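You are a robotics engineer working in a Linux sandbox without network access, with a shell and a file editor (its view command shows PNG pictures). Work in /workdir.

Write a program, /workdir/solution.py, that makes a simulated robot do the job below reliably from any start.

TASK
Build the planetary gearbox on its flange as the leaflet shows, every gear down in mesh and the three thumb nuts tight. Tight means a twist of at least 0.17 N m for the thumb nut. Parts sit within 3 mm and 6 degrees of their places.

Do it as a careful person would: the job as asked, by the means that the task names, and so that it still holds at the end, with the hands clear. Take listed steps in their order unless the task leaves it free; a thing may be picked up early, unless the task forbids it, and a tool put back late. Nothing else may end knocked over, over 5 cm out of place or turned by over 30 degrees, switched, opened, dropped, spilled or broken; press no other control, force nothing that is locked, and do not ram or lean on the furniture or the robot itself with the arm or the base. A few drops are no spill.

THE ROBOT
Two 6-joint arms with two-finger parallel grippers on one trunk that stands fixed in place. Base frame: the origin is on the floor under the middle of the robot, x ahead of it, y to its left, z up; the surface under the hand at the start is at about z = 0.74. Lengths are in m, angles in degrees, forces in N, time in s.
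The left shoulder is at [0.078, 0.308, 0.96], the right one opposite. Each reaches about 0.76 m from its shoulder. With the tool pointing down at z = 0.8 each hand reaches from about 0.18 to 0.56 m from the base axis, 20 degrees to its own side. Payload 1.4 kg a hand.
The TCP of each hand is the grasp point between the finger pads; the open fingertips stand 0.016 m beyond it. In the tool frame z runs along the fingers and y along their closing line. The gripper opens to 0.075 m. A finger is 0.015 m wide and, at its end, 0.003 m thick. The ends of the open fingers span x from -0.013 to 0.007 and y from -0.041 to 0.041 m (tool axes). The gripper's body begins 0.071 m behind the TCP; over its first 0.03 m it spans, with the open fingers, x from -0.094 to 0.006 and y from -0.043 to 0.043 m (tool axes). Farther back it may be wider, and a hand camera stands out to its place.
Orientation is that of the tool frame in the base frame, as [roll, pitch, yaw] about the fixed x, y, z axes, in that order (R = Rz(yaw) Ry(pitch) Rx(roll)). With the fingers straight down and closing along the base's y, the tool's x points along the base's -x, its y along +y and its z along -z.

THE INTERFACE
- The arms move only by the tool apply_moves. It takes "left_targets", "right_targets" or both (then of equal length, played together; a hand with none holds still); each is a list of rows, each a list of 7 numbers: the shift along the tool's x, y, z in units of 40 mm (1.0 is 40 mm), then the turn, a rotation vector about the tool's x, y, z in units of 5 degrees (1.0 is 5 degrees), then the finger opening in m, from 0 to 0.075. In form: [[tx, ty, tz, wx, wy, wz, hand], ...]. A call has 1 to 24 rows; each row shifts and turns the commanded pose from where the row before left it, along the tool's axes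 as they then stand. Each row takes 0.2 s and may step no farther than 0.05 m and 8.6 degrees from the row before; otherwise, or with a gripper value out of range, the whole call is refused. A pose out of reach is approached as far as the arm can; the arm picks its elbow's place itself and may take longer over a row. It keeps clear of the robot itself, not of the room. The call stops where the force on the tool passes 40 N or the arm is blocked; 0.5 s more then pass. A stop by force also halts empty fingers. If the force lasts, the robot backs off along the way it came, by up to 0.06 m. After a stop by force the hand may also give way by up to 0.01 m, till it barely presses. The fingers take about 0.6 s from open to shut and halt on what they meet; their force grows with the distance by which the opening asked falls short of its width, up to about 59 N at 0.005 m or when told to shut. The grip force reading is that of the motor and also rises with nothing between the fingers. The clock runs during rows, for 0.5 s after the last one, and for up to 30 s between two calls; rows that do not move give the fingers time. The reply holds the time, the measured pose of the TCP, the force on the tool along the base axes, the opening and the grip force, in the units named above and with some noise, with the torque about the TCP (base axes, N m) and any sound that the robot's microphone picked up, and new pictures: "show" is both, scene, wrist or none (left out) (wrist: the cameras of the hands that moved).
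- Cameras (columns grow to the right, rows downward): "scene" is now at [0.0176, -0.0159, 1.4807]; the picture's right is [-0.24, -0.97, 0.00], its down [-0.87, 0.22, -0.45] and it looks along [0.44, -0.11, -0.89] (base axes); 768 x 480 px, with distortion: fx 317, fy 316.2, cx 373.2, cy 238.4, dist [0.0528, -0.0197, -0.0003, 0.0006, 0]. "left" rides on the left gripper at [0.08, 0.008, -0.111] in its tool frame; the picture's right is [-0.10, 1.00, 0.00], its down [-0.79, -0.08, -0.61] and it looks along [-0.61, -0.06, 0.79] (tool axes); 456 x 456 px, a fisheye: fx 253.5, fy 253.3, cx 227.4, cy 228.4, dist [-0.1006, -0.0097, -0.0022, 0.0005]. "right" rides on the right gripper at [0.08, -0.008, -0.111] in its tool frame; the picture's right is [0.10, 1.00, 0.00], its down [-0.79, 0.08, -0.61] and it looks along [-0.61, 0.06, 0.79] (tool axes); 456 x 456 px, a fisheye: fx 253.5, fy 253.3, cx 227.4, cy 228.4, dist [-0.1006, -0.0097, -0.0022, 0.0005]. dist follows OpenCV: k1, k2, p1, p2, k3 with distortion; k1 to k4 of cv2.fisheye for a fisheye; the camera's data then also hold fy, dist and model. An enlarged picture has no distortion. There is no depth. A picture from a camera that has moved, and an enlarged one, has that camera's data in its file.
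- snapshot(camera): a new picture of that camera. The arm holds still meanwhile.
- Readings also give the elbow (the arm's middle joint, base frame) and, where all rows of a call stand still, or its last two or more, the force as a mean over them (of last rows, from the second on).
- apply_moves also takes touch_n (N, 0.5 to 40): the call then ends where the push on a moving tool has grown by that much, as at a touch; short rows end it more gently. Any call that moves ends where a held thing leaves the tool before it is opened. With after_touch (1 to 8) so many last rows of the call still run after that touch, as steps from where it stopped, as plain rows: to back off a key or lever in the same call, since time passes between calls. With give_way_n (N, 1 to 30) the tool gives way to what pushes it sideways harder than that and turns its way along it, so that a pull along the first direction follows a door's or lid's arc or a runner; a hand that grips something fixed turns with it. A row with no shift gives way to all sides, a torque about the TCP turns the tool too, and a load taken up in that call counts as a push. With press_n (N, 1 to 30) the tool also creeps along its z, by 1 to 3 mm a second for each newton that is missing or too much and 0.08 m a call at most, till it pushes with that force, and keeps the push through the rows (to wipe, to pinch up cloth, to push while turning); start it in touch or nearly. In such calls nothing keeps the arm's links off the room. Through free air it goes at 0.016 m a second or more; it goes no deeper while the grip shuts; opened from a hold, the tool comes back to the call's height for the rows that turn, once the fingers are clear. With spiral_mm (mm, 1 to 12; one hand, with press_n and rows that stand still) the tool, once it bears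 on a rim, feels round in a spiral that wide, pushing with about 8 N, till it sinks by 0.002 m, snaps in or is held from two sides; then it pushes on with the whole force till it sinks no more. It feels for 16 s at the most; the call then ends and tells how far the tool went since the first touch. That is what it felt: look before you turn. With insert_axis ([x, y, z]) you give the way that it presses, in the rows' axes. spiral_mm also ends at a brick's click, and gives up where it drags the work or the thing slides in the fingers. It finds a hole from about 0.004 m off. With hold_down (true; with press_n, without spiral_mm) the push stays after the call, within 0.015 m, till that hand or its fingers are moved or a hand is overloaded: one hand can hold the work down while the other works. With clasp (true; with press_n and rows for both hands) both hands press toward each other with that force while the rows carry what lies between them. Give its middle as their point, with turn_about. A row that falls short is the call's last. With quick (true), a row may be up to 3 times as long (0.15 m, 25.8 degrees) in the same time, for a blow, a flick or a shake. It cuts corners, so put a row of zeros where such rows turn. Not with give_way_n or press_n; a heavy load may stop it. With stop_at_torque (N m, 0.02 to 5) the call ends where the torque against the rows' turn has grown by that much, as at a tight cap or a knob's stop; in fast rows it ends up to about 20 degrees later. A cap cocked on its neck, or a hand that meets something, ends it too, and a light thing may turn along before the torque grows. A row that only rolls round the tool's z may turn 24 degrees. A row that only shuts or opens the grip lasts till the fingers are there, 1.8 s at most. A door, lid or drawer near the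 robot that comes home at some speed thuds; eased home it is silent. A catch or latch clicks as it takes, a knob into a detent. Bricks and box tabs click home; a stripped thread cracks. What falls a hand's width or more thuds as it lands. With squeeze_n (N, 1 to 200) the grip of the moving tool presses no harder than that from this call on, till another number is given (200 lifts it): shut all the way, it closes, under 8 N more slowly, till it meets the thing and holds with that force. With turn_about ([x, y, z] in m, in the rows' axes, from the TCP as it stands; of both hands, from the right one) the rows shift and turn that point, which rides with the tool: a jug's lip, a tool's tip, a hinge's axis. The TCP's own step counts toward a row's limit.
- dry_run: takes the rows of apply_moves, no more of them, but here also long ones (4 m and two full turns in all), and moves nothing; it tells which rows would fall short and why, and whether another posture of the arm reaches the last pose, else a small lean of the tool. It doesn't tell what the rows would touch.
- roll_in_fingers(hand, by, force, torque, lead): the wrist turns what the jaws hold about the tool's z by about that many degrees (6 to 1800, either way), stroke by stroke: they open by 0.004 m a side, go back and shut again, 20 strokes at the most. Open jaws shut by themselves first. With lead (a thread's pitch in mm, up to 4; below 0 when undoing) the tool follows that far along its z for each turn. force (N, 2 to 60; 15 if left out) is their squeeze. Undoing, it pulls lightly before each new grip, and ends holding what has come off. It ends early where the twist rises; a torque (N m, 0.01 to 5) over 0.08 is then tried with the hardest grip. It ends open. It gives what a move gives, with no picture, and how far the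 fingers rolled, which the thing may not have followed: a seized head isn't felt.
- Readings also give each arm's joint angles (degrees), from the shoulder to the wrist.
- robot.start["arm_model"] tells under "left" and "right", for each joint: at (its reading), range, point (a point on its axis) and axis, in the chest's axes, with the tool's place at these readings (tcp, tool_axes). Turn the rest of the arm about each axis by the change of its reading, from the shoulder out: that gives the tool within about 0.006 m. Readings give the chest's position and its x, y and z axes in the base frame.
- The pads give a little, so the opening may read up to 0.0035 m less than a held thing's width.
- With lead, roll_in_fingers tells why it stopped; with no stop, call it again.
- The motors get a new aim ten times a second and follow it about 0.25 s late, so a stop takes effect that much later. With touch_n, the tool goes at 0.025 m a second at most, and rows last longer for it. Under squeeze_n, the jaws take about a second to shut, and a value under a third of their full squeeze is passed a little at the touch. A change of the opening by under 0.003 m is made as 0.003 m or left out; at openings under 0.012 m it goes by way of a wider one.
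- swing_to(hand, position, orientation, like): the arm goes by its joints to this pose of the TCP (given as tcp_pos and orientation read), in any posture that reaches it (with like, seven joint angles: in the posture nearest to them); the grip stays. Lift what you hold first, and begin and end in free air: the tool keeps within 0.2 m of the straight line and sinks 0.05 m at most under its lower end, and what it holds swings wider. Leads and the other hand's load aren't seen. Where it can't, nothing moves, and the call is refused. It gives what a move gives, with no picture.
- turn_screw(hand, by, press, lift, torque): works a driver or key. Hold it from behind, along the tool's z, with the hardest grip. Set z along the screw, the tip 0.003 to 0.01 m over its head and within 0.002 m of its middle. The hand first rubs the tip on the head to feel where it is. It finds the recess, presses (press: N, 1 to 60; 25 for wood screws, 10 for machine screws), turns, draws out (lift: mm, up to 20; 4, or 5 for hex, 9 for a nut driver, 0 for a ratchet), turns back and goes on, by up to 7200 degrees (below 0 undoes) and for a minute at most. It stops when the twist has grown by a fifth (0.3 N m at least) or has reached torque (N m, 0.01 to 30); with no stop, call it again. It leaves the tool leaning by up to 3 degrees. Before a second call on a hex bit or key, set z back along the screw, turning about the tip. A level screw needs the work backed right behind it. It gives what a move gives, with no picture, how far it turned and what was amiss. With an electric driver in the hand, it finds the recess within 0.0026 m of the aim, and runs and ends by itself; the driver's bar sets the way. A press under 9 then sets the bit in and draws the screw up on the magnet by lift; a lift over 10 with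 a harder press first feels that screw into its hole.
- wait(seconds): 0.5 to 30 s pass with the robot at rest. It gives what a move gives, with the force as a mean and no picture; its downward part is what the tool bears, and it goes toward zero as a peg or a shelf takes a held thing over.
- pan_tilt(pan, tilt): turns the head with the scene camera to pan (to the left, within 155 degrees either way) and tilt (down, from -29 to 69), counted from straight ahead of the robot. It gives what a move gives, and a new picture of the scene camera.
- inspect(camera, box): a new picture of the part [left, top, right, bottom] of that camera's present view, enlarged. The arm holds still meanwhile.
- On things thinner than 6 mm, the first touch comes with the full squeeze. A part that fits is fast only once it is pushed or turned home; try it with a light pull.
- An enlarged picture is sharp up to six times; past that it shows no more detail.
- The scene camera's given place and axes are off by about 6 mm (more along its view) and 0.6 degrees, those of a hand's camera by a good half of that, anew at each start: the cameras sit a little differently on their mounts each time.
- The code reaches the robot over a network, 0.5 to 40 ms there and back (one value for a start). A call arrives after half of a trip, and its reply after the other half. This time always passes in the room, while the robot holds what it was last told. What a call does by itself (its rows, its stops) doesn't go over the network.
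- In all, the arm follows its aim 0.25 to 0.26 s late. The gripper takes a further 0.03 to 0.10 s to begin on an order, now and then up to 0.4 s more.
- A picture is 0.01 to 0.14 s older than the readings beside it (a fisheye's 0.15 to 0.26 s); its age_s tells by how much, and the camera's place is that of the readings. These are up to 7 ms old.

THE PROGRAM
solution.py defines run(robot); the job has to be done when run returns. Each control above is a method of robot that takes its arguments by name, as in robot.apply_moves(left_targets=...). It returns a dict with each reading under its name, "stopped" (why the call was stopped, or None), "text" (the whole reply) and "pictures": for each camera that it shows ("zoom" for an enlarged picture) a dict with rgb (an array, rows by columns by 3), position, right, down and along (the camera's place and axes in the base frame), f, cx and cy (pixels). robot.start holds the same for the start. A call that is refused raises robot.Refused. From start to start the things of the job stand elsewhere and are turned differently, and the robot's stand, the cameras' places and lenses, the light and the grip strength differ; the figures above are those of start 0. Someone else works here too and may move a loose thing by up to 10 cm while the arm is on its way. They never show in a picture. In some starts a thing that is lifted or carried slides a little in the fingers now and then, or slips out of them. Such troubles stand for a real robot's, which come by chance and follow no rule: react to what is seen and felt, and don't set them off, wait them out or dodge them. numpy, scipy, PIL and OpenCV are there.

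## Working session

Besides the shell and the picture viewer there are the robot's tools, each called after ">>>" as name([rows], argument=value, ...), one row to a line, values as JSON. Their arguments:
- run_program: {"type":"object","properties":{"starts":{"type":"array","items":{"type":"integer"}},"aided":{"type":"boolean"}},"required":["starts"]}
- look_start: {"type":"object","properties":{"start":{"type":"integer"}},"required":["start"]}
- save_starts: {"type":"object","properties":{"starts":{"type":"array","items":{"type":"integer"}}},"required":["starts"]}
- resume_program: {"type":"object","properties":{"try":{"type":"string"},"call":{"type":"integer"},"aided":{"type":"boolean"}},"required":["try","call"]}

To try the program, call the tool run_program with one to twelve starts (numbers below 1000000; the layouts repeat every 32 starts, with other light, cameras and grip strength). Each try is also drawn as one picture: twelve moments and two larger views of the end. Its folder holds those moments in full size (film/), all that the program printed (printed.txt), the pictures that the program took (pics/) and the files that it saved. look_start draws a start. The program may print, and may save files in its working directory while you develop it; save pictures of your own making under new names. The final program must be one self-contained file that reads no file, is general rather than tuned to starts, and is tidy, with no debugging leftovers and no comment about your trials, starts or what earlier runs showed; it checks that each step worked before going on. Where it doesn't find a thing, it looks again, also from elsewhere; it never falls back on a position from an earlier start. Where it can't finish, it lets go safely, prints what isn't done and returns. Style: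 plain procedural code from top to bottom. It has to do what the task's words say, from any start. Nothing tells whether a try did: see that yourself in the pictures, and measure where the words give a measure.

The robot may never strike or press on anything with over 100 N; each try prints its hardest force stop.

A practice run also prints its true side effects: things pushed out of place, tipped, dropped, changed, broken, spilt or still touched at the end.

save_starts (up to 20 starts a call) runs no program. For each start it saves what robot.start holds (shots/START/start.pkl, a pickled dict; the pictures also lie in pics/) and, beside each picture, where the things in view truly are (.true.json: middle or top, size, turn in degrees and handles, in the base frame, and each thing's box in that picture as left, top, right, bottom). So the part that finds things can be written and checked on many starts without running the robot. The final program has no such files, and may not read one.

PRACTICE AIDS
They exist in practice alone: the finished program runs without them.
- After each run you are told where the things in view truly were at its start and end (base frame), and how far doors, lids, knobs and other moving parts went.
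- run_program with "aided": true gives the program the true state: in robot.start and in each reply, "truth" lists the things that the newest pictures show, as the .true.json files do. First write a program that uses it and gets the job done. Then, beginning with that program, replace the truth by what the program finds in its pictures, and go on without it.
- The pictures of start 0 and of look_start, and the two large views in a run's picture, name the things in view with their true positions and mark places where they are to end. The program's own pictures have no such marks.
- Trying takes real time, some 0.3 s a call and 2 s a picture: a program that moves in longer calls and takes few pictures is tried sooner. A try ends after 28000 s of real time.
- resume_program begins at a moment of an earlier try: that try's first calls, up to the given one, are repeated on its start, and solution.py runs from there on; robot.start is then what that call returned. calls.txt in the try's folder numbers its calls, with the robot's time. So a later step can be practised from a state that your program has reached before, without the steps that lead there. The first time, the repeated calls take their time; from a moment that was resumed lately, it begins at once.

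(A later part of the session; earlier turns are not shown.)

```bash
cd /workdir && cat src/87_hunt.py src/90_run.py
```

```text
# ---------------------------------------------------------------- looking for parts that have dropped or been moved

def look_from(arm, p, heading, lean, height, back):
    """Takes the hand to a pose so far back from p, or as near to that as it can. Returns whether there was one."""
    way = bearing(arm, p)
    for inward in sorted(range(-100, 300, 20), key=abs):
        spot = p - polar(back, way + heading * DEG) - polar(inward, way)
        T = tool_pose((spot[0], spot[1], height), way + heading * DEG, lean * DEG)
        if reachable(arm, T) is not None and clearance(T, OPEN, obstacles()) > 30:
            travel(arm, T, OPEN)
            return True
    return False


def known_bodies(view, p, local):
    """The shapes of the known things round p, with their poses as a view shows them."""
    bodies = []
    for thing in things:
        if thing["kind"] != "leaflet" and norm((thing["T"][:3, 3] - p)[:2]) < 170:
            T = local @ thing["T"]
            if thing["where"] != "stack" and thing["kind"] != "flange":
                fit, support, _ = search([view], group_of(thing), spun(T, 10 * DEG, 5 * DEG), disc_of_shifts(9, 2), 2, allowed(5, 3, 1, 8), tries=2)
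                T = fit if support > LEAST_SUPPORT else T
            bodies.append((SHAPES[thing["kind"]], T))
    return bodies


def without(view, bodies):
    """The view with the edges that the bodies explain left out of its edge maps."""
    unexplained = np.ones((8,) + view["image"].shape[:2], np.uint8)
    for s, T in bodies:
        pixels, normals = pixels_and_normals(view, T, *visible_edges(view, [(s, np.eye(4))], T, [body for body in bodies if body[1] is not T]))
        for near in (-1, 0, 1):
            unexplained[((direction_of(normals) + near) % 8, *np.round(pixels).astype(int).T[::-1])] = 0
    return dict({key: value for key, value in view.items() if isinstance(key, str)},
                unexplained=[cv2.erode(layer, np.ones((5, 5))) for layer in unexplained])


def could_lie(kind, T, floor, bodies):
    """Whether a part at T would be over the table, neither sunk into anything nor afloat, and not one of the bodies itself."""
    skin = apply(T, SHAPES[kind]["skin"])
    points, middle = np.vstack([skin, apply(T, SHAPES[kind]["points"])]), apply(T, UP * HEIGHT[kind] / 2)
    sunk = sum(inside(s, apply(inverse(U), points), 2).mean() + inside(SHAPES[kind], apply(inverse(T) @ U, s["points"]), 2).sum() / len(points) for s, U in bodies)
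    borne = skin[:, 2].min() < floor + 9 or any(inside(s, apply(inverse(U), points), -7).any() for s, U in bodies)
    apart = [middle - apply(U, UP * HEIGHT[kind] / 2) for s, U in bodies if s["kind"] == kind]
    twin = any(norm(d[:2]) < 0.9 * SIZE[kind] and abs(d[2]) < 0.7 * HEIGHT[kind] for d in apart)
    return skin[:, 2].min() > floor - 9 and sunk < 0.03 and borne and not twin and room_to_edge(middle) > 5 and not on_leaflet(middle)


def height_under(P, bodies, reach):
    """How high the highest broad piece of the bodies is within reach of each of the points P, counted from these."""
    heights = np.zeros(len(P))
    for s, T in bodies:
        for x, y, bore, radius, _, high in s["tubes"] + [(0, 0, 0, 44, 0, 15)] * (s["kind"] == "cover"):
            top = apply(T, (x, y, high))
            away = norm((P - top)[:, :2])
            heights = np.maximum(heights, (top[2] - P[:, 2]) * (away < radius + reach) * (away >= bore - reach) * (radius > 5))
    return heights


def resting_places(kind, p, radius, step, top, bodies):
    """The shifts from p to where a part may have come to rest. A large one may hang on the studs, up to the height top."""
    shifts = disc_of_shifts(radius, step)
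    low, high = (height_under(p + shifts, bodies, reach) for reach in (0, 0.8 * SIZE[kind]))
    layers = [low, (low + high) / 2, high] if SIZE[kind] < 25 else [np.minimum(z, 5 * high) for z in np.linspace(0, top, 7)]
    shifts = np.unique(np.vstack([shifts + np.outer(np.round(z / 4) * 4, UP) for z in layers]), axis=0)
    return shifts[room_to_edge(p + shifts) > 8]


def share_shown(view, kind, T, bodies):
    """How much of a part at T would be in the picture and not hidden."""
    group = [(SHAPES[kind], np.eye(4))]
    free = len(visible_edges(view, group, T, bodies)[0]) / max(1, len(visible_edges(dict(view, blockers=[]), group, T)[0]))
    return free * in_picture(view, project(view, apply(T, SHAPES[kind]["skin"]))).mean()


def fit_anyhow(view, kind, p, radius, top, bodies):
    """Finds a part in any pose within radius of p, on the table or on other things."""
    group, step, best = [(SHAPES[kind], np.eye(4))], max(2.5, SIZE[kind] / 14), (None, 0)
    shifts = resting_places(kind, p, radius, step, top, bodies)
    if SIZE[kind] < 25:
        shifts = shifts[seen(view, p + shifts + 0.8 * HEIGHT[kind] * UP, bodies)]
    if len(shifts) == 0:
        return best
    view = without(view, bodies)
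    for tilts, tries in (([0], 6), (np.arange(1, 5 if kind == "planet" else 9) * 22.5, 20 if SIZE[kind] > 25 else 40)):
        fits, tried = candidates([view], group, lying_poses(kind, p, tilts, 22.5), shifts, step, allowed(10, 80, 15, 15), bodies, tries), []
        for T, _, _ in sorted(fits, key=lambda fit: -fit[1]):
            waist = apply(T, WAIST[kind] * UP)
            fresh = not any(norm(waist - other) < 5 and abs(axis @ T[:3, 2]) > 0.96 for other, axis in tried)
            if len(tried) < 6 and fresh and share_shown(view, kind, T, bodies) > 0.35:
                tried.append((waist, T[:3, 2]))
                T, support = fit_closely(view, kind, T, 4, bodies)
                if share_shown(view, kind, T, bodies) > 0.4 and could_lie(kind, T, p[2], bodies):
                    best = max(best, (T, support - 0.07 * tilt_of(T) / np.pi - 0.05 * false_leads(kind, T)), key=lambda fit: fit[1])
        if best[1] > LEAST_SUPPORT + 0.2:
            break
    return best


def fit_at_seats(view, kind, local, bodies):
    """Finds the next part to be built in on its seat, or on its way down to it."""
    seats, depth = seats_for(kind)
    homes = {S[:2, 3].round().tobytes(): S for S in seats}.values()
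    shifts = disc_of_shifts(2.5, 1.2, np.arange(-6, depth + 4, 1.5))
    fits = [search([view], [(SHAPES[kind], np.eye(4))], spun(local @ S, PERIOD.get(kind, 0) / 2 * DEG * (SIZE[kind] < 40), 4 * DEG), shifts, 1.2, allowed(2, 5, 4, 3), bodies)
            for S in homes]
    return max(fits, key=lambda fit: fit[1])[:2]


def note_found(arm, kind, T, local):
    """Measures a part that was just found, and notes whether it is at home, on the table or on something else."""
    thing = add_thing(kind, T)
    thing["where"] = "work"
    try:
        thing["T"] = T = inverse(local) @ find_loose(arm, thing)
    except RuntimeError:
        return work["lost"].pop()
    seat = nearest_seat(kind, T)[0] if kind == next_kind() else frame()
    if norm((T - seat)[:2, 3]) < 5 and T[2, 3] - seat[2, 3] < 5 and tilt_of(T) < 7 * DEG:
        note_built(thing, shifted(seat, min(0, T[2, 3] - seat[2, 3]) * (kind == "nut") * UP))
    elif apply(T, SHAPES[kind]["skin"])[:, 2].min() < TABLE + 7 and norm((middle_of(thing) - middle_of(the("flange")[0]))[:2]) > 55 + SIZE[kind]:
        thing["T"], thing["where"] = level(T) if tilt_of(T) < 6 * DEG else T, "table"
    trace("FOUND", kind, thing["where"], T[:3, 3], "tilt", tilt_of(T) / DEG)  #DBG


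def hunt(kind, p, radius, sides):
    """Looks with a hand's camera, from so many sides, for a missing part within radius of p."""
    arm = min(arms.values(), key=lambda arm: distance_from(arm, p))
    flange, p = the("flange")[0], np.r_[p[:2], TABLE]
    by_work = norm((flange["T"][:3, 3] - p)[:2]) < radius + 70
    top = 20 if not by_work else STUD_TOP if SIZE[kind] > 25 else max([20] + [thing["T"][2, 3] + HEIGHT[thing["kind"]] - TABLE for thing in stack()])
    for heading, lean, back in ((0, 0, -40), (50, 15, 10), (-50, 25, 40))[:sides]:
        if missing(kind) and look_from(arm, p, heading + 10 * (whim() - whim()), lean, 900, back):
            local = see_work(arm)[1] if by_work else np.eye(4)
            view = look(arm, p + top / 2 * UP, radius + SIZE[kind])
            bodies = known_bodies(view, p, local)
            T, support = fit_at_seats(view, kind, local, bodies) if by_work and kind == next_kind() else (None, 0)
            if support < LEAST_SUPPORT + 0.1:
                T, support = fit_anyhow(view, kind, apply(local, p), radius, top, bodies)
            trace("HUNT", kind, p[:2], "top", top, "sup", support, *([] if T is None else [T[:3, 3], "tilt", tilt_of(T) / DEG]))  #DBG
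            LOG.append(dict(kind="hunt", n=view["number"], pose=view["pose"], what=kind, p=p, radius=radius, top=top, bodies=[(s["kind"], U) for s, U in bodies], blockers=[(None, view["blockers"][0][1])], T=T, support=support))  #DBG
            if support > LEAST_SUPPORT + 0.05:
                note_found(arm, kind, T, local)


def find_again(robot):
    """After a setback, finds the parts again: round where one was lost, with the head's camera, then wherever that shows a likely patch."""
    lost, work["lost"] = work["lost"], []
    for thing in lost:
        hunt(thing["kind"], middle_of(thing), 65, 1 if thing["where"] == "table" else 2)
    survey(robot)
    for arm in arms.values():
        if not arm["calibrated"]:
            calibrate(arm)
    for kind in GRIP:
        for p in [p for p in scene["spots"].get(kind, []) if not taken(kind, p)][:4] if missing(kind) else ():
            hunt(kind, p, 30, 1)
        for p in [middle_of(thing) for thing in lost if thing["kind"] == kind] + [middle_of(the("flange")[0])] if missing(kind) else ():
            hunt(kind, p, 80, 3)


# ---------------------------------------------------------------- the job

def survey(robot):
    """Finds all loose things anew with the head's camera, from up to three sides."""
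    for arm in arms.values():
        park(arm)
        arm["landmark"] = None
    before = [thing for thing in things if stands(thing) and thing["kind"] not in ("flange", "leaflet")]
    things[:] = [thing for thing in things if not any(thing is old for old in before)]
    flange_seen = False
    for pan, tilt in ((0, 58), (12, 52), (-12, 64)):
        flange_seen |= read_survey(survey_views(robot, pan, tilt))
        if flange_seen and not any(missing(kind) for kind in GRIP):
            break
    trace("SURVEY", flange_seen, "missing", {kind: missing(kind) for kind in COUNT if missing(kind)}, "lying", [(t["kind"], int(tilt_of(t["T"]) / DEG)) for t in things if tilt_of(t["T"]) > 0.1])  #DBG
    for old in before:
        if missing(old["kind"]) and not taken(old["kind"], old["T"][:3, 3]):
            things.append(old)
    if not the("flange"):
        raise RuntimeError("the flange was not found")


def calibrate(arm):
    """Learns how the camera sits on the hand, then the arm's errors from looking at the flange from several sides."""
    flange = the("flange")[0]
    for aside in (0, 20, -20):
        travel(arm, tool_pose(out_from(arm, 330, arm["side"] * aside * DEG, 930), 0))
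        if calibrate_mount(arm):
            break
    for heading, lean, height, back in ((0, 10, 905, 60), (0, 38, 900, 60), (65, 0, 890, 70), (0, 0, 890, 80), (-65, 0, 890, 70), (-20, 22, 920, 90)):
        if look_from(arm, middle_of(flange), heading, lean, height, back):
            locate(arm, flange)
    arm["calibrated"] = True


def prepare_work_spot():
    """Does one piece of bringing the flange to where it can be built on. Returns whether it is there."""
    flange = the("flange")[0]
    p = flange["T"][:3, 3].copy()
    if work["spot"] is None:
        work["spot"] = choose_work_spot()
        trace("SPOT", work["spot"])  #DBG
    for thing in things:
        if thing["where"] == "work" and thing["kind"] != next_kind():
            shift_thing(thing)
            return False
    handy = room_to_edge(p) > 60 and p[0] > 320 and 290 < min(distance_from(arm, p) for arm in arms.values()) < (410 if stack() else 400)
    if handy and (stack() or norm(work["spot"] - p) < 45):
        work["spot"] = p
        return True
    loose, hinders = in_the_way([work["spot"]])
    for thing, hinder in zip(loose, hinders[0]):
        if hinder and thing["kind"] in GRIP:
            shift_thing(thing)
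            return False
    draw_flange()
    if norm(flange["T"][:3, 3] - p) < 6:
        work["spot"] = None
        raise RuntimeError("the flange would not come nearer")
    return False


def free_hands():
    """Lifts the hands off whatever they were at, and puts down what they hold."""
    for arm in arms.values():
        if not arm["parked"]:
            regain_aim(arm)
            if arm["held"] and arm["width"] < EMPTY:
                forget(arm["held"])
            if not arm["held"] and arm["grip"] == 0:
                # Even shut fingers have room for a stud between them, and would lift the flange by it.
                set_grip(arm, np.clip(arm["width"] + 8, 14, OPEN))
            rise(arm, max(0, STUD_TOP + 12 - lowest(tool_now(arm), arm["width"], load_boxes(arm))))
            if arm["held"]:
                set_aside(arm)


def left_to_do():
    return ([f"build in the {kind}" for kind in STEPS[len(stack()):]]
            + ["tighten a nut"] * (COUNT["nut"] - sum(bool(nut.get("tight")) for nut in the("nut", "stack"))))


def do_next_piece(robot):
    if work["unsure"]:
        free_hands()
        find_again(robot)
        work["unsure"] = False
    checkpoint(robot)  #DBG
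    if prepare_work_spot():
        if next_kind():
            build_next()
        else:
            screw_down(next(nut for nut in the("nut", "stack") if not nut.get("tight")))


def run(robot):
    robot = Counting(robot)  #DBG
    things.clear()
    scene.update(lift=0.0, edges=None, spots={}, empty=[])
    work.update(spot=None, setbacks=0, unsure=True, lost=[])
    for hand in HANDS:
        if "STATE" in globals(): restore(robot, STATE); robot.calls = STATE_CALL; break  #DBG
        set_up_arm(robot, hand)
    for _ in range(150):
        count = len(left_to_do())
        if count == 0 or work["setbacks"] > 10:
            break
        try:
            do_next_piece(robot)
            work["setbacks"] *= len(left_to_do()) == count
        except (RuntimeError, ValueError, robot.Refused) as trouble:
            print("Setback:", trouble)
            trace("SETBACK", trouble, [line.split(", in ")[-1].split()[0] for line in traceback.format_exc().splitlines() if ", in " in line]); trace_end(robot)  #DBG
            work.update(setbacks=work["setbacks"] + 1, unsure=True)
    for _ in range(3):
        try:
            free_hands()
            for arm in arms.values():
                park(arm)
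            break
        except (RuntimeError, robot.Refused) as trouble:
            print("Setback:", trouble)
    print("Not done: " + ", ".join(left_to_do()) + "." if left_to_do() else "The gearbox is built and its nuts are tight.")
```

```bash
cd /workdir && cp -r src old/src_run027 && cat src/00_head.py src/10_geom.py src/20_arm.py
```

```text
"""Builds the planetary gearbox of the leaflet on its flange."""
import functools

import cv2
import numpy as np
from scipy.spatial import ConvexHull
from scipy.spatial.transform import Rotation


# ---------------------------------------------------------------- geometry (mm and radians)

DEG = np.pi / 180
UP = np.array([0.0, 0.0, 1.0])


def turn(vector):
    return cv2.Rodrigues(np.asarray(vector, float))[0]


def turn_vector(R):
    return Rotation.from_matrix(R).as_rotvec()


def frame(p=(0, 0, 0), R=np.eye(3)):
    T = np.eye(4)
    T[:3, :3], T[:3, 3] = R, p
    return T


def upright(x=0.0, y=0.0, z=0.0, yaw=0.0):
    return frame((x, y, z), turn((0, 0, yaw)))


def inverse(T):
    return frame(-T[:3, :3].T @ T[:3, 3], T[:3, :3].T)


def apply(T, P):
    return np.asarray(P, float) @ T[:3, :3].T + T[:3, 3]


def shifted(T, d):
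    return frame(T[:3, 3] + d, T[:3, :3])


def nudged(T, d):
    """T shifted by d[:3] and turned about its own origin by d[3:], both in the outer frame's axes."""
    return frame(T[:3, 3] + d[:3], turn(d[3:]) @ T[:3, :3])


def difference(A, B):
    """The nudge that takes B to A."""
    return np.r_[A[:3, 3] - B[:3, 3], turn_vector(A[:3, :3] @ B[:3, :3].T)]


def yaw_of(T):
    return np.arctan2(T[1, 0] - T[0, 1], T[0, 0] + T[1, 1])


def tilt_of(T):
    return np.arccos(np.clip(T[2, 2], -1, 1))


def wrap(angle, period=2 * np.pi):
    return (angle + period / 2) % period - period / 2


def polar(radius, angle, z=0.0):
    return np.array([radius * np.cos(angle), radius * np.sin(angle), z])


def norm(v):
    return np.linalg.norm(v, axis=-1)


def unit(v):
    return v / np.maximum(norm(v), 1e-12)[..., None]


# ---------------------------------------------------------------- the arms: where they are

HANDS = ("left", "right")
JOINTS = [0, 1, 3, 4, 5, 6]
POINTING_DOWN = np.diag([-1.0, 1.0, -1.0])
OPEN, EMPTY = 75.0, 6.0
TABLE = 740.0
FELL_SHORT = "the arm fell short"
# The share of a motor's lag behind its aim by which the link in turn lags behind the motor's reading.
GIVE = np.array([0.3, 0.05, 0.04, 0.09, 0.14, 0.12])
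# How far an aim must lead each joint to overcome its friction, upward and downward.
PLAY = np.array([[0.45, 1.2, 0.85, 0.85, 0.72, 0.8], [-0.45, -1.45, -1.2, -0.72, -0.72, -0.8]]) * DEG
STIFFNESS = np.array([80, 80, 80, 8, 8, 8]) * 1000.0  # N mm per radian
# What each arm learns from its pictures: six joint offsets, five sags, a shift of its foot, and how the landmark that it looks at is off.
USUAL_ERRORS = np.r_[np.zeros(6), np.array([0.2, 0.9, 0.2, 1.4, 1.2]) * DEG, np.zeros(9)]
ERROR_SPREAD = np.r_[np.array([1.2, 1.5, 1.5, 2, 2, 2, 0.4, 0.5, 0.5, 0.7, 0.7]) * DEG, 8, 8, 1.5, 3, 3, 2.5, np.array([0.25, 0.25, 5]) * DEG]
arms = {}


def set_up_arm(robot, hand):
    start = robot.start
    model = start["arm_model"][hand]
    chest = np.array(start["chest position"]) * 1000
    tool = frame(np.array(model["tcp"]) * 1000 + chest, Rotation.from_matrix(np.array(model["tool_axes"]).T).as_matrix())
    arm = {"hand": hand, "side": 1 if hand == "left" else -1, "robot": robot, "tool": tool, "sent": tool,
           "at": np.array(model["at"])[JOINTS] * DEG, "limits": (np.array(model["range"])[JOINTS] + [1, -1]) * DEG,
           "points": np.array(model["point"])[JOINTS] * 1000 + chest, "axes": unit(np.array(model["axis"])[JOINTS]),
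           "grip": OPEN, "lens": make_view(start["pictures"][hand]), "play": PLAY.copy(), "held": None, "parked": False, "calibrated": False,
           "errors": USUAL_ERRORS.copy(), "doubt": np.diag(ERROR_SPREAD ** 2), "landmark": None}
    arm["aim"], arm["stops"] = arm["at"].copy(), arm["limits"].copy()
    arm["mount"] = arm["given mount"] = inverse(tool) @ arm["lens"]["given"]
    arms[hand] = arm
    take_readings(arm, start)


def chain(arm, q):
    """The tool's pose at the joint angles q, with each joint's point and axis."""
    R, p, points, axes = np.eye(3), np.zeros(3), [], []
    for point, axis, angle in zip(arm["points"], arm["axes"], q - arm["at"]):
        points.append(R @ point + p)
        axes.append(R @ axis)
        R = R @ turn(axis * angle)
        p = points[-1] - R @ point
    return frame(p, R) @ arm["tool"], np.array(points), np.array(axes)


def read_pose(arm, q):
    return chain(arm, q)[0]


def jacobian(arm, q, p=None):
    """How a frame at p (the TCP if left out) that rides with the tool moves with each joint."""
    T, points, axes = chain(arm, q)
    return np.vstack([np.cross(axes, (T[:3, 3] if p is None else p) - points).T, axes.T])


def error_terms(arm, q):
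    """How each offset and each sag bends the joints at q."""
    T, points, axes = chain(arm, q)
    hand, loaded = apply(T, [-30, 0, -110]), [1, 1, 2, 3, 4]
    terms = np.eye(6, 11)
    terms[loaded, range(6, 11)] = np.cross(np.array([hand, points[2], hand, hand, hand]) - points[loaded], axes[loaded])[:, 2] / 300
    return terms


def true_pose(arm, q):
    return shifted(read_pose(arm, q + error_terms(arm, q) @ arm["errors"][:11]), arm["errors"][11:14])


def tool_now(arm):
    return true_pose(arm, arm["now"])


def joints_for(arm, T, q, spare=2 * DEG):
    """Joint readings near q at which the tool truly is at T, or None where it can't get there with room to spare."""
    scale = np.array([1, 1, 1, 200, 200, 200.0])
    for _ in range(25):
        miss = difference(T, true_pose(arm, q)) * scale
        if norm(miss) < 0.03:
            return q if within_limits(arm, q, spare) else None
        J = jacobian(arm, q) * scale[:, None]
        step = np.linalg.solve(J.T @ J + 20 * np.eye(6), J.T @ miss)
        q = q + step * min(1, 0.5 / np.abs(step).max())
    return None


def clear_of_trunk(T):
    wrist, camera = apply(T, [(-44, 0, -132), (80, 0, -111)])
    return (wrist[0] > 246 or abs(wrist[1]) > 300) and (camera[0] > 195 or abs(camera[1]) > 400 or camera[2] > 1000)


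def reachable(arm, T, spare=2 * DEG):
    """As joints_for, from the posture that the arm usually has there."""
    if not clear_of_trunk(T):
        return None
    way, side = bearing(arm, T[:3, 3]), arm["side"]
    return joints_for(arm, T, np.array([-side * way, 45 * DEG, 75 * DEG, 50 * DEG, 90 * DEG, side * wrap(heading_of(T) - way)]), spare)


def within_limits(arm, q, spare):
    """Whether the readings q and the true angles both are within the joints' ranges, with the elbow well bent."""
    both, ranges = np.array([q, q + error_terms(arm, q) @ arm["errors"][:11]]), np.array([arm["stops"], arm["limits"]])
    return bool((both > ranges[..., 0] + spare).all() and (both < ranges[..., 1] - spare).all() and q[2] > 26 * DEG + spare)


def take_readings(arm, reply):
    """The joint readings are rounded coarsely, so they are sharpened with the reading of the tool's pose."""
    hand = arm["hand"]
    q = np.array(reply[hand + "_joint angles"])[JOINTS] * DEG
    T = frame(np.array(reply[hand + "_tcp_pos"]) * 1000, Rotation.from_euler("xyz", reply[hand + "_orientation"], degrees=True).as_matrix())
    weight = np.array([10, 10, 10, 2000, 2000, 2000])
    J = np.vstack([jacobian(arm, q) * weight[:, None], 2000 * np.eye(6)])
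    arm["q"] = q + np.linalg.lstsq(J, np.r_[difference(T, read_pose(arm, q)) * weight, np.zeros(6)], rcond=None)[0]
    arm["now"] = arm["q"] - GIVE * (arm["aim"] - arm["q"]).clip(-6 * DEG, 6 * DEG)
    LOG.append(dict(kind="read", hand=hand, q=q, T=T))  #DBG
    arm["width"] = reply[hand + "_width"] * 1000
    arm["squeeze"] = reply[hand + "_finger_force"]
    arm["force"] = np.array(reply.get(hand + "_mean force", reply[hand + "_wrist_force"]))  #DBG
    arm["moment"] = np.array(reply[hand + "_moment"])
    arm["t"] = reply["t"]  #DBG


def tool_pose(p, yaw, lean=0.0):
    """The tool pointing down at p, its camera looking toward yaw, its tips swung forward by lean."""
    return frame(p, turn((0, 0, yaw)) @ turn((0, -lean, 0)) @ POINTING_DOWN)


def heading_of(T):
    return np.arctan2(-T[0, 1], T[1, 1])


def bearing(arm, p):
    return np.arctan2(p[1] - arm["points"][0][1], p[0] - arm["points"][0][0])


def distance_from(arm, p):
    return norm(p[..., :2] - arm["points"][0][:2])


def out_from(arm, radius, angle, z):
    return arm["points"][0] * [1, 1, 0] + polar(radius, angle, z)


# ---------------------------------------------------------------- the arms: moving them against their friction

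def send(arm, aims, grip=None, **options):
    """Plays joint aims as rows. Returns why the robot stopped, or None."""
    arm["grip"] = arm["grip"] if grip is None else float(np.clip(grip, 0, OPEN))
    path = [arm["aim"]]
    for q in aims:
        d, last = difference(read_pose(arm, q), read_pose(arm, path[-1])), path[-1]
        count = int(max(norm(d[:3]) / 45, norm(d[3:]) / (8 * DEG))) + 1
        path += [last + (q - last) * k / count for k in range(1, count + 1)]
    for first in range(1, len(path), 24):
        rows, piece = [], path[first:first + 24]
        for q in piece:
            T = read_pose(arm, q)
            step = inverse(arm["sent"]) @ T
            rows.append([*map(float, step[:3, 3] / 40), *map(float, turn_vector(step[:3, :3]) / (5 * DEG)), arm["grip"] / 1000])
            arm["sent"] = T
        reply = arm["robot"].apply_moves(**{arm["hand"] + "_targets": rows}, **options)
        arm["aim"] = piece[-1].copy()
        take_readings(arm, reply)
        trace_move(arm, piece, reply)  #DBG
        reached = min(range(first, first + len(piece)), key=lambda row: norm(path[row] - arm["q"])) if reply["stopped"] else len(path) + 1
        arm["a moment ago"] = path[np.clip(reached - 2, 0, len(path) - 1)]
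        if reply["stopped"]:
            regain_aim(arm)
            return reply["stopped"]
    return None


def regain_aim(arm):
    """After a call that moved the aim by itself, sets it to where the arm stands."""
    arm["aim"] = arm["q"].copy()
    arm["sent"] = read_pose(arm, arm["aim"])
    angles = Rotation.from_matrix(arm["sent"][:3, :3]).as_euler("xyz", degrees=True)
    try:
        reply = arm["robot"].swing_to(hand=arm["hand"], position=(arm["sent"][:3, 3] / 1000).tolist(), orientation=angles.tolist(),
                                      like=np.insert(arm["aim"] / DEG, 2, 0).tolist())
    except arm["robot"].Refused:
        trace("STOP swing refused")  #DBG
        reply = arm["robot"].wait(seconds=0.5)
    take_readings(arm, reply)


def resting_aim(arm, q):
    return q + arm["play"].mean(0)


def leading_aim(arm, q, way):
    return q + np.where(way > 0, arm["play"][0], np.where(way < 0, arm["play"][1], arm["play"].mean(0)))


def relax(arm, rows=2, grip=None):
    """Sets the aim to the middle of each joint's play, where the joints neither creep nor push."""
    return send(arm, [resting_aim(arm, arm["now"])] * rows, grip)


def drive(arm, path, grip=None, hold=2, free=True, press=0.0):
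    """Follows a path of joint angles, with the aim leading each joint by its play. In free air it learns that play.

    With press it also bears down with so many newtons."""
    marks, way, ways = arm["now"].copy(), np.zeros(6), []
    for q in path:
        moved = np.where(way * (q - marks) > 0, way, np.sign(q - marks) * (np.abs(q - marks) > 0.15 * DEG))
        marks, way = np.where(moved != 0, q, marks), np.where(moved != 0, moved, way)
        ways.append(way)
    begin = arm["now"]
    loaded = lambda q: q - press * jacobian(arm, q)[2] / STIFFNESS
    aims = [leading_aim(arm, loaded(q), w) for q, w in zip(path, ways[1:] + ways[-1:])]
    stopped = send(arm, [resting_aim(arm, loaded(begin)) / 2 + leading_aim(arm, loaded(begin), ways[0]) / 2] + aims + aims[-1:] * hold, grip)
    if free and hold and not stopped:
        lag = arm["aim"] - arm["q"]
        held_up = np.abs(lag) > 2.4 * np.abs(PLAY).max(0) + 0.9 * DEG
        if held_up.any():
            trace("STOP fell short", lag / DEG, arm["q"] / DEG)  #DBG
            at_stop = held_up[:, None] & (np.abs(arm["limits"] - arm["q"][:, None]) < 11 * DEG) & (np.outer(lag, [-1, 1]) > 0)
            arm["stops"] = np.where(at_stop, arm["q"][:, None], arm["stops"])
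            regain_aim(arm)
            return FELL_SHORT
        recent = (path[-1] - ([begin] + path)[-min(4, len(path) + 1)]) * way > 0.5 * DEG
        for joint in np.flatnonzero(recent):
            side = int(way[joint] < 0)
            play = np.clip(arm["aim"][joint] - arm["now"][joint], *np.sort(PLAY[side, joint] * np.array([-0.2, 2.0])))
            arm["play"][side, joint] += 0.3 * (play - arm["play"][side, joint])
    return stopped


def eased(count):
    """Shares of a way that begins and ends gently, for about so many full steps."""
    speeds = np.minimum(np.minimum(np.arange(1, count + 3), np.arange(count + 2, 0, -1)), 3.0)
    return np.cumsum(speeds) / speeds.sum()


def straight_path(arm, A, B, q, step=12.0):
    """Joint angles that take the tool straight from A to B, or None."""
    d, path = difference(B, A), []
    for share in eased(int(max(norm(d[:3]) / step, norm(d[3:]) / (5 * DEG)))):
        q = joints_for(arm, nudged(A, d * share), q)
        if q is None:
            return None
        path.append(q)
    return path


def joint_path(arm, a, b):
    d = difference(read_pose(arm, b), read_pose(arm, a))
    count = max(norm(d[:3]) / 35, norm(d[3:]) / (6.5 * DEG), np.abs(b - a).max() / (8 * DEG))
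    return [a + (b - a) * share for share in eased(int(count))]


def go_straight(arm, T, step=12.0, grip=None, hold=2, free=True):
    """Returns whether the tool could go the whole way."""
    path = straight_path(arm, tool_now(arm), T, arm["now"], step)
    return path is not None and not drive(arm, path, grip, hold, free)


SMALL_STEP_NOISE = np.array([0.1, 0.28, 0.28, 0.1, 0.06, 0.06]) * DEG
CHOICES = [np.array([k >> j & 1 for j in range(6)], bool) for k in range(64)]


def trim_joints(arm, change):
    """Small changes are made by a short kick of the aim, larger ones by a step."""
    kick = (np.abs(change) < 0.45 * DEG) & (SMALL_STEP_NOISE < 0.2 * DEG)
    rest = resting_aim(arm, arm["now"] + change)
    step = leading_aim(arm, arm["now"] + change, change)
    kicked = rest + np.sign(change) * np.array([0.8, 0, 0, 1.1, 0.95, 1.05]) * DEG + change * [1.1, 0, 0, 1.6, 1.8, 1.7]
    steps = [np.where(kick, rest, step)] * (0 if (kick | (change == 0)).all() else 3)
    send(arm, steps + [np.where(kick, kicked, step), rest, rest])


def settle(arm, T, point, allowed, last_joint=None):
    """Trims the joints till a point of the tool is where T puts it, within the allowed shifts and turns.

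    What last_joint would have to do for that is left for later. Returns how many trims it took."""
    for trims in range(8):
        here, there = tool_now(arm) @ frame(point), T @ frame(point)
        miss = difference(there, here) / allowed
        J = jacobian(arm, arm["now"], here[:3, 3]) / allowed[:, None]
        if last_joint is not None:
            across = np.eye(6) - np.outer(unit(J[:, last_joint]), unit(J[:, last_joint]))
            miss, J = across @ miss, across @ J
        options = []
        for chosen in CHOICES:
            if last_joint is None or not chosen[last_joint]:
                change = np.zeros(6)
                change[chosen] = np.linalg.lstsq(J[:, chosen], miss, rcond=None)[0]
                noise = (SMALL_STEP_NOISE + 0.12 * np.abs(change).clip(0, DEG)) * chosen * norm(J.T)
                options.append((norm(miss - J @ change) ** 2 + 0.7 * norm(noise) ** 2, change))
        cost, change = min(options, key=lambda option: option[0])
        if norm(miss) < 1 or cost > norm(miss) ** 2 - 0.35:
            break
        before = arm["now"]  #DBG
        trim_joints(arm, change)
        LOG.append(dict(kind="trim", want=change, got=arm["now"] - before, hand=arm["hand"], tag=CUR["tag"]))  #DBG
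    trace("   settled", trims, miss * allowed / SC)  #DBG
    return trims
```

```bash
cd /workdir && cat src/60_plan.py
```

```text
# ---------------------------------------------------------------- keeping clear, and choosing grips and places

PAD = np.array([-0.5, 0.0, 16.0])
# The gripper's body, its camera and the wrist, as boxes in the tool's frame with some room round them.
HAND_BOXES = np.array([[(-100, -50, -101), (12, 50, -66)], [(8, -38, -160), (112, 38, -88)], [(-100, -55, -300), (15, 55, -101)]], float)
# For each kind: how far from its axis it is gripped, how high the fingertips are for building it in and for moving it, its width there.
GRIP = {"flange": (49, 27, 27, 5), "bush": (0, 11, 7, 38), "blue": (0, 19, 19, 58), "orange": (0, 17, 13, 58),
        "ring": (39.3, 15.5, 13, 9.5), "planet": (0, 10, 4, 26.3), "red": (0, 26, 26, 9.8), "cover": (0, 16.5, 16.5, 26),
        "nut": (0, 4.5, 3, 23.6)}
BUILDING_LEANS = (0, 8, 16)
MOVING_LEANS = (0, 10, 20, 28, 36, 43, 50)
# How far from upright a part may be let go and still come to stand.
LEEWAY = {"blue": 5, "orange": 14, "red": 22, "planet": 32, "bush": 38, "nut": 42, "ring": 42, "cover": 35}
work = {"spot": None, "setbacks": 0, "unsure": True, "lost": []}
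dice = np.random.default_rng(0)


def corners_of(boxes):
    return np.array([(x, y, z) for low, high in boxes for x in (low[0], high[0]) for y in (low[1], high[1]) for z in (low[2], high[2])])


def obstacles(p=None, skip=None):
    near = [apply(thing["T"], SHAPES[thing["kind"]]["skin"]) for thing in things if thing["where"] != "hand" and thing is not skip]
    points = np.vstack(near + [np.zeros((1, 3))])
    return points if p is None else points[norm(points[:, :2] - p[:2]) < np.clip(130 + 2 * (points[:, 2] - p[2]), 130, 350)]


def load_boxes(arm):
    if not arm["held"]:
        return np.zeros((0, 2, 3))
    points = apply(arm["hold"], SHAPES[arm["held"]["kind"]]["skin"])
    return np.array([[points.min(0), points.max(0)]])


def lowest(T, width, load=()):
    """How high above the table the lowest point of the hand and its load is."""
    fingers = [(x, side * width / 2, z) for z, back, front, _, _ in FINGER for x in (back, front) for side in (1, -1)]
    return apply(T, np.vstack([fingers, corners_of([*HAND_BOXES, *load])]))[:, 2].min() - TABLE


def clearance(T, width, points, load=()):
    """How far the hand at T, opened to width, stays from the points."""
    if len(points) == 0:
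        return 99.0
    P = apply(inverse(T), points)
    back, front, inner, outer = (np.interp(-P[:, 2], -FINGER[:, 0], FINGER[:, k]) for k in (1, 2, 3, 4))
    across = np.abs(P[:, 1]) - width / 2
    gaps = np.stack([np.maximum(0.72 * (back - P[:, 0]), P[:, 0] - front), np.maximum(inner - across, across - outer),
                     np.maximum(P[:, 2] - 16, -70 - P[:, 2])], 1)
    return min(norm(gap.clip(0)).min() for gap in [gaps] + [np.maximum(low - P, P - high) for low, high in [*HAND_BOXES, *load]])


def raised(arm, T, height, pull, righted):
    """Joint angles for the pose T lifted that high above the table and about that far drawn in, or None."""
    way = bearing(arm, T[:3, 3])
    if righted:
        T = tool_pose(T[:3, 3], way + np.clip(wrap(heading_of(T) - way), -80 * DEG, 80 * DEG), 10 * DEG)
    lift = max(0, height - lowest(T, arm["grip"], load_boxes(arm))) * UP
    for inward in sorted(range(-60, 400, 20), key=lambda inward: abs(inward - pull - 5)):
        q = reachable(arm, shifted(T, lift - polar(min(inward, max(0, distance_from(arm, T[:3, 3]) - 280)), way)))
        if q is not None:
            return q
    return None


def route(arm, T, height, pull, climb, righted):
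    """Joint angles to T by way of raised poses. It climbs to T from so far off."""
    here = tool_now(arm)
    way = difference(T, here) * [1, 1, 0, 1, 1, 1]
    ahead = [nudged(here, way * (1 - climb / norm(way[:2])))] if 0 < climb < norm(way[:2]) else []
    stations = [raised(arm, U, height, pull, righted) for U in [here, *ahead, T] if height]
    if righted:
        stations = [raised(arm, here, height / 2, 0, False), *stations, raised(arm, T, height / 2, 0, False)]
    stations = [arm["now"]] + [q for q in stations if q is not None] + [reachable(arm, T)]
    if stations[-1] is None:
        raise RuntimeError("a pose is out of reach")
    return [q for a, b in zip(stations, stations[1:]) if np.abs(a - b).max() > 0.2 * DEG or b is stations[-1] for q in joint_path(arm, a, b)]


def clear_route(arm, T, width):
    """The lowest route to T that keeps well clear of everything, or else the roomiest that touches nothing."""
    points, load = obstacles(), load_boxes(arm)
    room_at = lambda U: min(clearance(U, width, points, load), lowest(U, width, load))
    least, options = min(room_at(tool_now(arm)), room_at(T)) - 2, []
    low_ways = [(height, 0, climb, False) for height in (50, 70) for climb in (140, 190, 240)] if arm["held"] and lowest(T, width, load) > 90 else []
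    high_ways = [(height, pull, 0, righted) for righted in (False, True) for height, pull in ((75, 0), (135, 0), (135, 80), (160, 200))]
    for way in low_ways + [(0, 0, 0, False)] + high_ways:
        path = route(arm, T, *way)
        poses = [true_pose(arm, (a + b) / 2) for a, b in zip(path, path[1:])] + [true_pose(arm, q) for q in path]
        away = np.array([min(norm(U[:3, 3] - T[:3, 3]), norm(U[:3, 3] - tool_now(arm)[:3, 3])) for U in poses])
        room = np.array([room_at(U) - 3 * (not clear_of_trunk(U)) for U in poses])
        spare = (room - np.minimum(min(least, 14) + 0.3 * away, 20)).min()
        if (room >= np.minimum(least + 0.05 * away, 2)).all():
            options.append((spare, path))
            if spare >= 0:
                break
    trace("   travel", arm["hand"], way, "spare", max([float(o[0]) for o in options], default=-99.0), T[:3, 3])  #DBG
    if not options:
        raise RuntimeError("no clear way was found")
    return max(options, key=lambda option: option[0])[1]


def travel(arm, T, grip=None, alone=True):
    """Takes the hand to T, with the other arm parked."""
    for other in arms.values():
        if alone and other is not arm:
            park(other)
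    regain_aim(arm)
    path = clear_route(arm, T, arm["width"] if grip is None else grip)
    arm["parked"] = False
    stopped = drive(arm, path, grip)
    if stopped and (stopped != FELL_SHORT or norm((tool_now(arm) - T)[:3, 3]) > 20):
        raise RuntimeError("the arm was stopped on its way")
    relax(arm)


def park(arm):
    """Swings an arm out to its side, away from the other one and out of the head's view."""
    if not arm["parked"]:
        if not things:
            drive(arm, joint_path(arm, arm["now"], reachable(arm, tool_pose(out_from(arm, 230, bearing(arm, tool_now(arm)[:3, 3]), 990), heading_of(tool_now(arm))))))
        travel(arm, tool_pose(out_from(arm, 240, arm["side"] * 65 * DEG, 960), arm["side"] * 65 * DEG), alone=False)
        arm["parked"] = True


def grips(kind, leans, building):
    """The tool's poses in a part's frame at which it can be gripped, each with its lean."""
    radius, height = GRIP[kind][0], GRIP[kind][1 if building else 2]
    for heading in (np.arange(15, 360, 30) if kind == "planet" else np.arange(5, 360, 10)) * DEG:
        ways = THIRDS if kind == "flange" else (heading + 90 * DEG, heading - 90 * DEG) if radius else (0,)
        for way in ways:
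            for lean in np.array(leans) * DEG:
                yield tool_pose(polar(radius, way, height + 7 * abs(np.sin(lean))), heading, lean) @ frame(-PAD), lean


def all_grips(kind):
    """As grips, from all sides, for a part that does not stand. A planet can also be taken by its ends."""
    radius, middle, behind = GRIP[kind][0], np.mean(GRIP[kind][1:3]) + 4.5, frame((-2.5, 0, -12))
    for heading in (np.arange(15, 360, 30) if kind == "planet" else np.arange(5, 360, 10)) * DEG:
        for way in (heading + 90 * DEG, heading - 90 * DEG) if radius else (0,):
            for lean in np.arange(-170, 181, 10) * DEG:
                for height in middle + np.array([0, -2, 2, -4, 4] + [-7, 8, 12] * (kind == "red")):
                    yield tool_pose(polar(radius, way, height), heading, lean) @ behind
        for side in (1, -1) if kind == "planet" else ():
            yield upright(z=WAIST[kind], yaw=heading) @ frame(R=turn((side * 90 * DEG, 0, 0))) @ behind


def room_round(thing):
    return 6 if thing["where"] != "work" else 3.5 if tilt_of(thing["T"]) < 15 * DEG else 2.5


def width_at(kind, G):
    return HEIGHT[kind] if abs(G[2, 1]) > 0.9 else GRIP[kind][3]


def opening_for(kind, room, G=np.eye(4)):
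    return min(OPEN, max(14, width_at(kind, G) + 2 * room))


def pose_cost(arm, T, width, points, known, brush=0):
    """How awkward a pose of the hand is; infinite where it is plainly out of reach, or would touch something before the last brush mm."""
    wrist = apply(T, [-44, 0, -240])
    way = bearing(arm, wrist)
    stretch, twist = norm(wrist - out_from(arm, 20, way, arm["points"][1][2])), abs(wrap(heading_of(T) - way))
    if stretch > 520 or twist > 108 * DEG or distance_from(arm, T[:3, 3]) < 230:
        return np.inf
    key = (T[:3] * [200, 200, 200, 1]).round().tobytes()
    if key not in known:
        known[key] = clearance(shifted(T, (3.5 + brush) * UP), width, points) if lowest(T, width) > 1 else 0
    if known[key] < (0.8 if brush else 2.5):
        return np.inf
    return (max(0, stretch - 450) / 40) ** 2 + (twist / (70 * DEG)) ** 2 + (max(0, 9 - known[key]) / 3) ** 2


def can_work_at(arm, T, lift, slack=4):
    """Whether the arm reaches T and the pose lift above it, even if they turn out to lie slack farther off."""
    out = polar(slack, bearing(arm, T[:3, 3]))
    return all(reachable(arm, shifted(T, d), 4 * DEG) is not None for d in (out + lift * UP, out - 4 * UP, -out))


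def whim():
    """A random extra cost, so that after repeated setbacks another way is tried."""
    return 8 * dice.random() * (work["setbacks"] > 1)


def plan_transfer(thing, seats, leans, building, hands=HANDS, lift=30):
    """The best arm, grip and seat for taking a thing to one of the seats, given as (cost, pose), or None."""
    kind, options, known = thing["kind"], [], {}
    here = obstacles(thing["T"][:3, 3])
    there = {S[:3, 3].round().tobytes(): S[:3, 3] for _, S in seats}
    there = {key: obstacles(p, thing) for key, p in there.items()}
    for hand in hands:
        arm = arms[hand]
        for G, lean in grips(kind, leans, building):
            cost = pose_cost(arm, thing["T"] @ G, opening_for(kind, room_round(thing)), here, known) + (lean / ((14 if building else 30) * DEG)) ** 2
            if cost < np.inf:
                options.append((cost + 0.5 * arm["parked"] + whim(), hand, G))
    plans = []
    for cost, hand, G in sorted(options, key=lambda option: option[0]):
        if plans and cost + min(extra for extra, _ in seats) > plans[0][0]:
            break
        arm, ends = arms[hand], []
        if not can_work_at(arm, thing["T"] @ G, 30):
            continue
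        for extra, S in seats:
            if not plans or cost + extra < plans[0][0]:
                ends.append((cost + extra + pose_cost(arm, S @ G, opening_for(kind, 3.5), there[S[:3, 3].round().tobytes()], known), S))
        for total, S in sorted(ends, key=lambda end: end[0])[:6]:
            if total < (plans[0][0] if plans else np.inf) and can_work_at(arm, S @ G, lift, 8 if building else 4):
                plans = [(total, arm, G, S)]
    return plans[0][1:] if plans else None


def plan_righting(thing, hands, brush):
    """As plan_transfer, for standing a part up at a free place, or else for laying it there with its top toward the arm."""
    kind, options, known = thing["kind"], [], {}
    here, leeway, lying = obstacles(thing["T"][:3, 3]), LEEWAY[kind] * DEG, 90 * DEG
    if kind in TIPPED and tilt_of(thing["T"]) < 140 * DEG:
        lying = TIPPED[kind] * DEG
    for G in all_grips(kind):
        T, width = thing["T"] @ G, opening_for(kind, room_round(thing), G)
        for hand in hands if T[2, 2] < -0.5 and abs(T[2, 1]) < 0.65 else ():
            cost = pose_cost(arms[hand], T, width, here, known, brush) + (T[2, 1] / 0.2) ** 2 + (T[2, 0] / 0.5) ** 2 + whim()
            for lean in np.arange(-40, 41, 10) * DEG if cost < np.inf else ():
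                left = tilt_of(tool_pose(UP, 0, lean) @ inverse(G))
                extra = 2 * (left / leeway) ** 2 if left < leeway else 14 + abs(left - lying) / (2 * DEG)
                if extra < 22:
                    options.append((cost + extra + (lean / (30 * DEG)) ** 2, hand, G, lean, left < leeway))
    places, best = [(cost, p, obstacles(p, thing)) for cost, p in free_places(thing)[:30]], (np.inf, None)
    for cost, hand, G, lean, stands in sorted(options, key=lambda option: option[0]):
        arm = arms[hand]
        if cost + 1 > best[0]:
            break
        for extra, p, there in places if can_work_at(arm, thing["T"] @ G, 12, 2) else ():
            for twist in np.arange(-90, 91, 30) * DEG if cost + extra < best[0] else ():
                S = resting_pose(kind, p, (tool_pose(p, bearing(arm, p) + twist, lean) @ inverse(G))[:3, :3])
                astray = 0 if stands else abs(wrap(np.arctan2(S[1, 2], S[0, 2]) - bearing(arm, p) - np.pi))
                total = cost + extra + astray / (30 * DEG) + pose_cost(arm, S @ G, opening_for(kind, 6), there, known)
                if total < best[0] and can_work_at(arm, S @ G, 30):
                    best = (total, (arm, G, S))
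    return best[1]


def distance_to_way(P, a, b):
    """How far the points P lie, seen from above, from the line between a and b."""
    P, a, way = P[..., :2], a[:2], (b - a)[:2]
    return norm(P - a - np.clip((P - a) @ way / max(way @ way, 1e-9), 0, 1)[..., None] * way)


def in_the_way(P):
    """For each loose thing, whether it would hinder bringing the flange to each of the points P and building there."""
    start = the("flange")[0]["T"][:3, 3]
    loose = [thing for thing in things if thing["where"] == "table" and thing["kind"] not in ("flange", "leaflet")]
    middles, sizes = np.array([middle_of(thing) for thing in loose]).reshape(-1, 3), np.array([SIZE[thing["kind"]] for thing in loose])
    return loose, np.array([distance_to_way(middles, start, p) < sizes + (78 if norm(p - start) > 1 else 0) for p in P])


def choose_work_spot():
    """A place for the flange where an upright hand reaches all of it, with few parts to move out of its way."""
    start = the("flange")[0]["T"][:3, 3]
    P = np.vstack([start, GRID[:200:5, 305:560:5].reshape(-1, 3)])
    near, far = np.sort([distance_from(arm, P) for arm in arms.values()], axis=0)
    P, near, far = (x[(room_to_edge(P) > 85) & (P[:, 0] > 335) & (near > 300) & (near < 395)] for x in (P, near, far))
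    loose, hinders = in_the_way(P)
    effort = np.array([1.0 if thing["kind"] in GRIP else 1e3 for thing in loose])
    cost = ((near - 355).clip(0) / 22) ** 2 + ((far - 420).clip(0) / 50) ** 2 + hinders @ effort + norm(P - start) / 150
    return P[cost.argmin()]


def free_places(thing):
    """Free places on the table for a thing, as (cost, point), the cheaper the better it can be built in from there."""
    P, size = GRID[:270:7, 130:730:7].reshape(-1, 3), SIZE[thing["kind"]]
    room = np.minimum(room_to_edge(P) + 8, distance_to_way(P, the("flange")[0]["T"][:3, 3], work["spot"]) - 72) - size
    for other in things:
        if other["kind"] == "leaflet":
            x, y, _ = apply(inverse(other["T"]), P).T
            room = np.minimum(room, np.maximum(-x, np.abs(y) - 210) - 30 - size)
        elif other is not thing and other["where"] == "table":
            room = np.minimum(room, norm(P[:, :2] - middle_of(other)[:2]) - SIZE[other["kind"]] - size)
    cost = np.min([((distance_from(arm, P) - 420).clip(0) / 22) ** 2 + ((300 - distance_from(arm, P)).clip(0) / 15) ** 2 for arm in builders(thing)], axis=0)
    cost = cost + ((40 - room).clip(0) / 10) ** 2 + norm(P - thing["T"][:3, 3]) / 300
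    places = []
    for k in np.argsort(np.where(room > 16, cost, np.inf))[:(room > 16).sum()]:
        if all(norm(P[k] - p) > 45 for _, p in places) and len(places) < 60:
            places.append((cost[k], P[k]))
    return places


def builders(thing):
    """The arms that are near enough to the work spot to build a thing in."""
    nearest, other = sorted(arms.values(), key=lambda arm: distance_from(arm, work["spot"]))
    fit = distance_from(other, work["spot"]) < 465 and thing.get("moves", 0) < 1
    return [nearest, other] if fit else [nearest]
```

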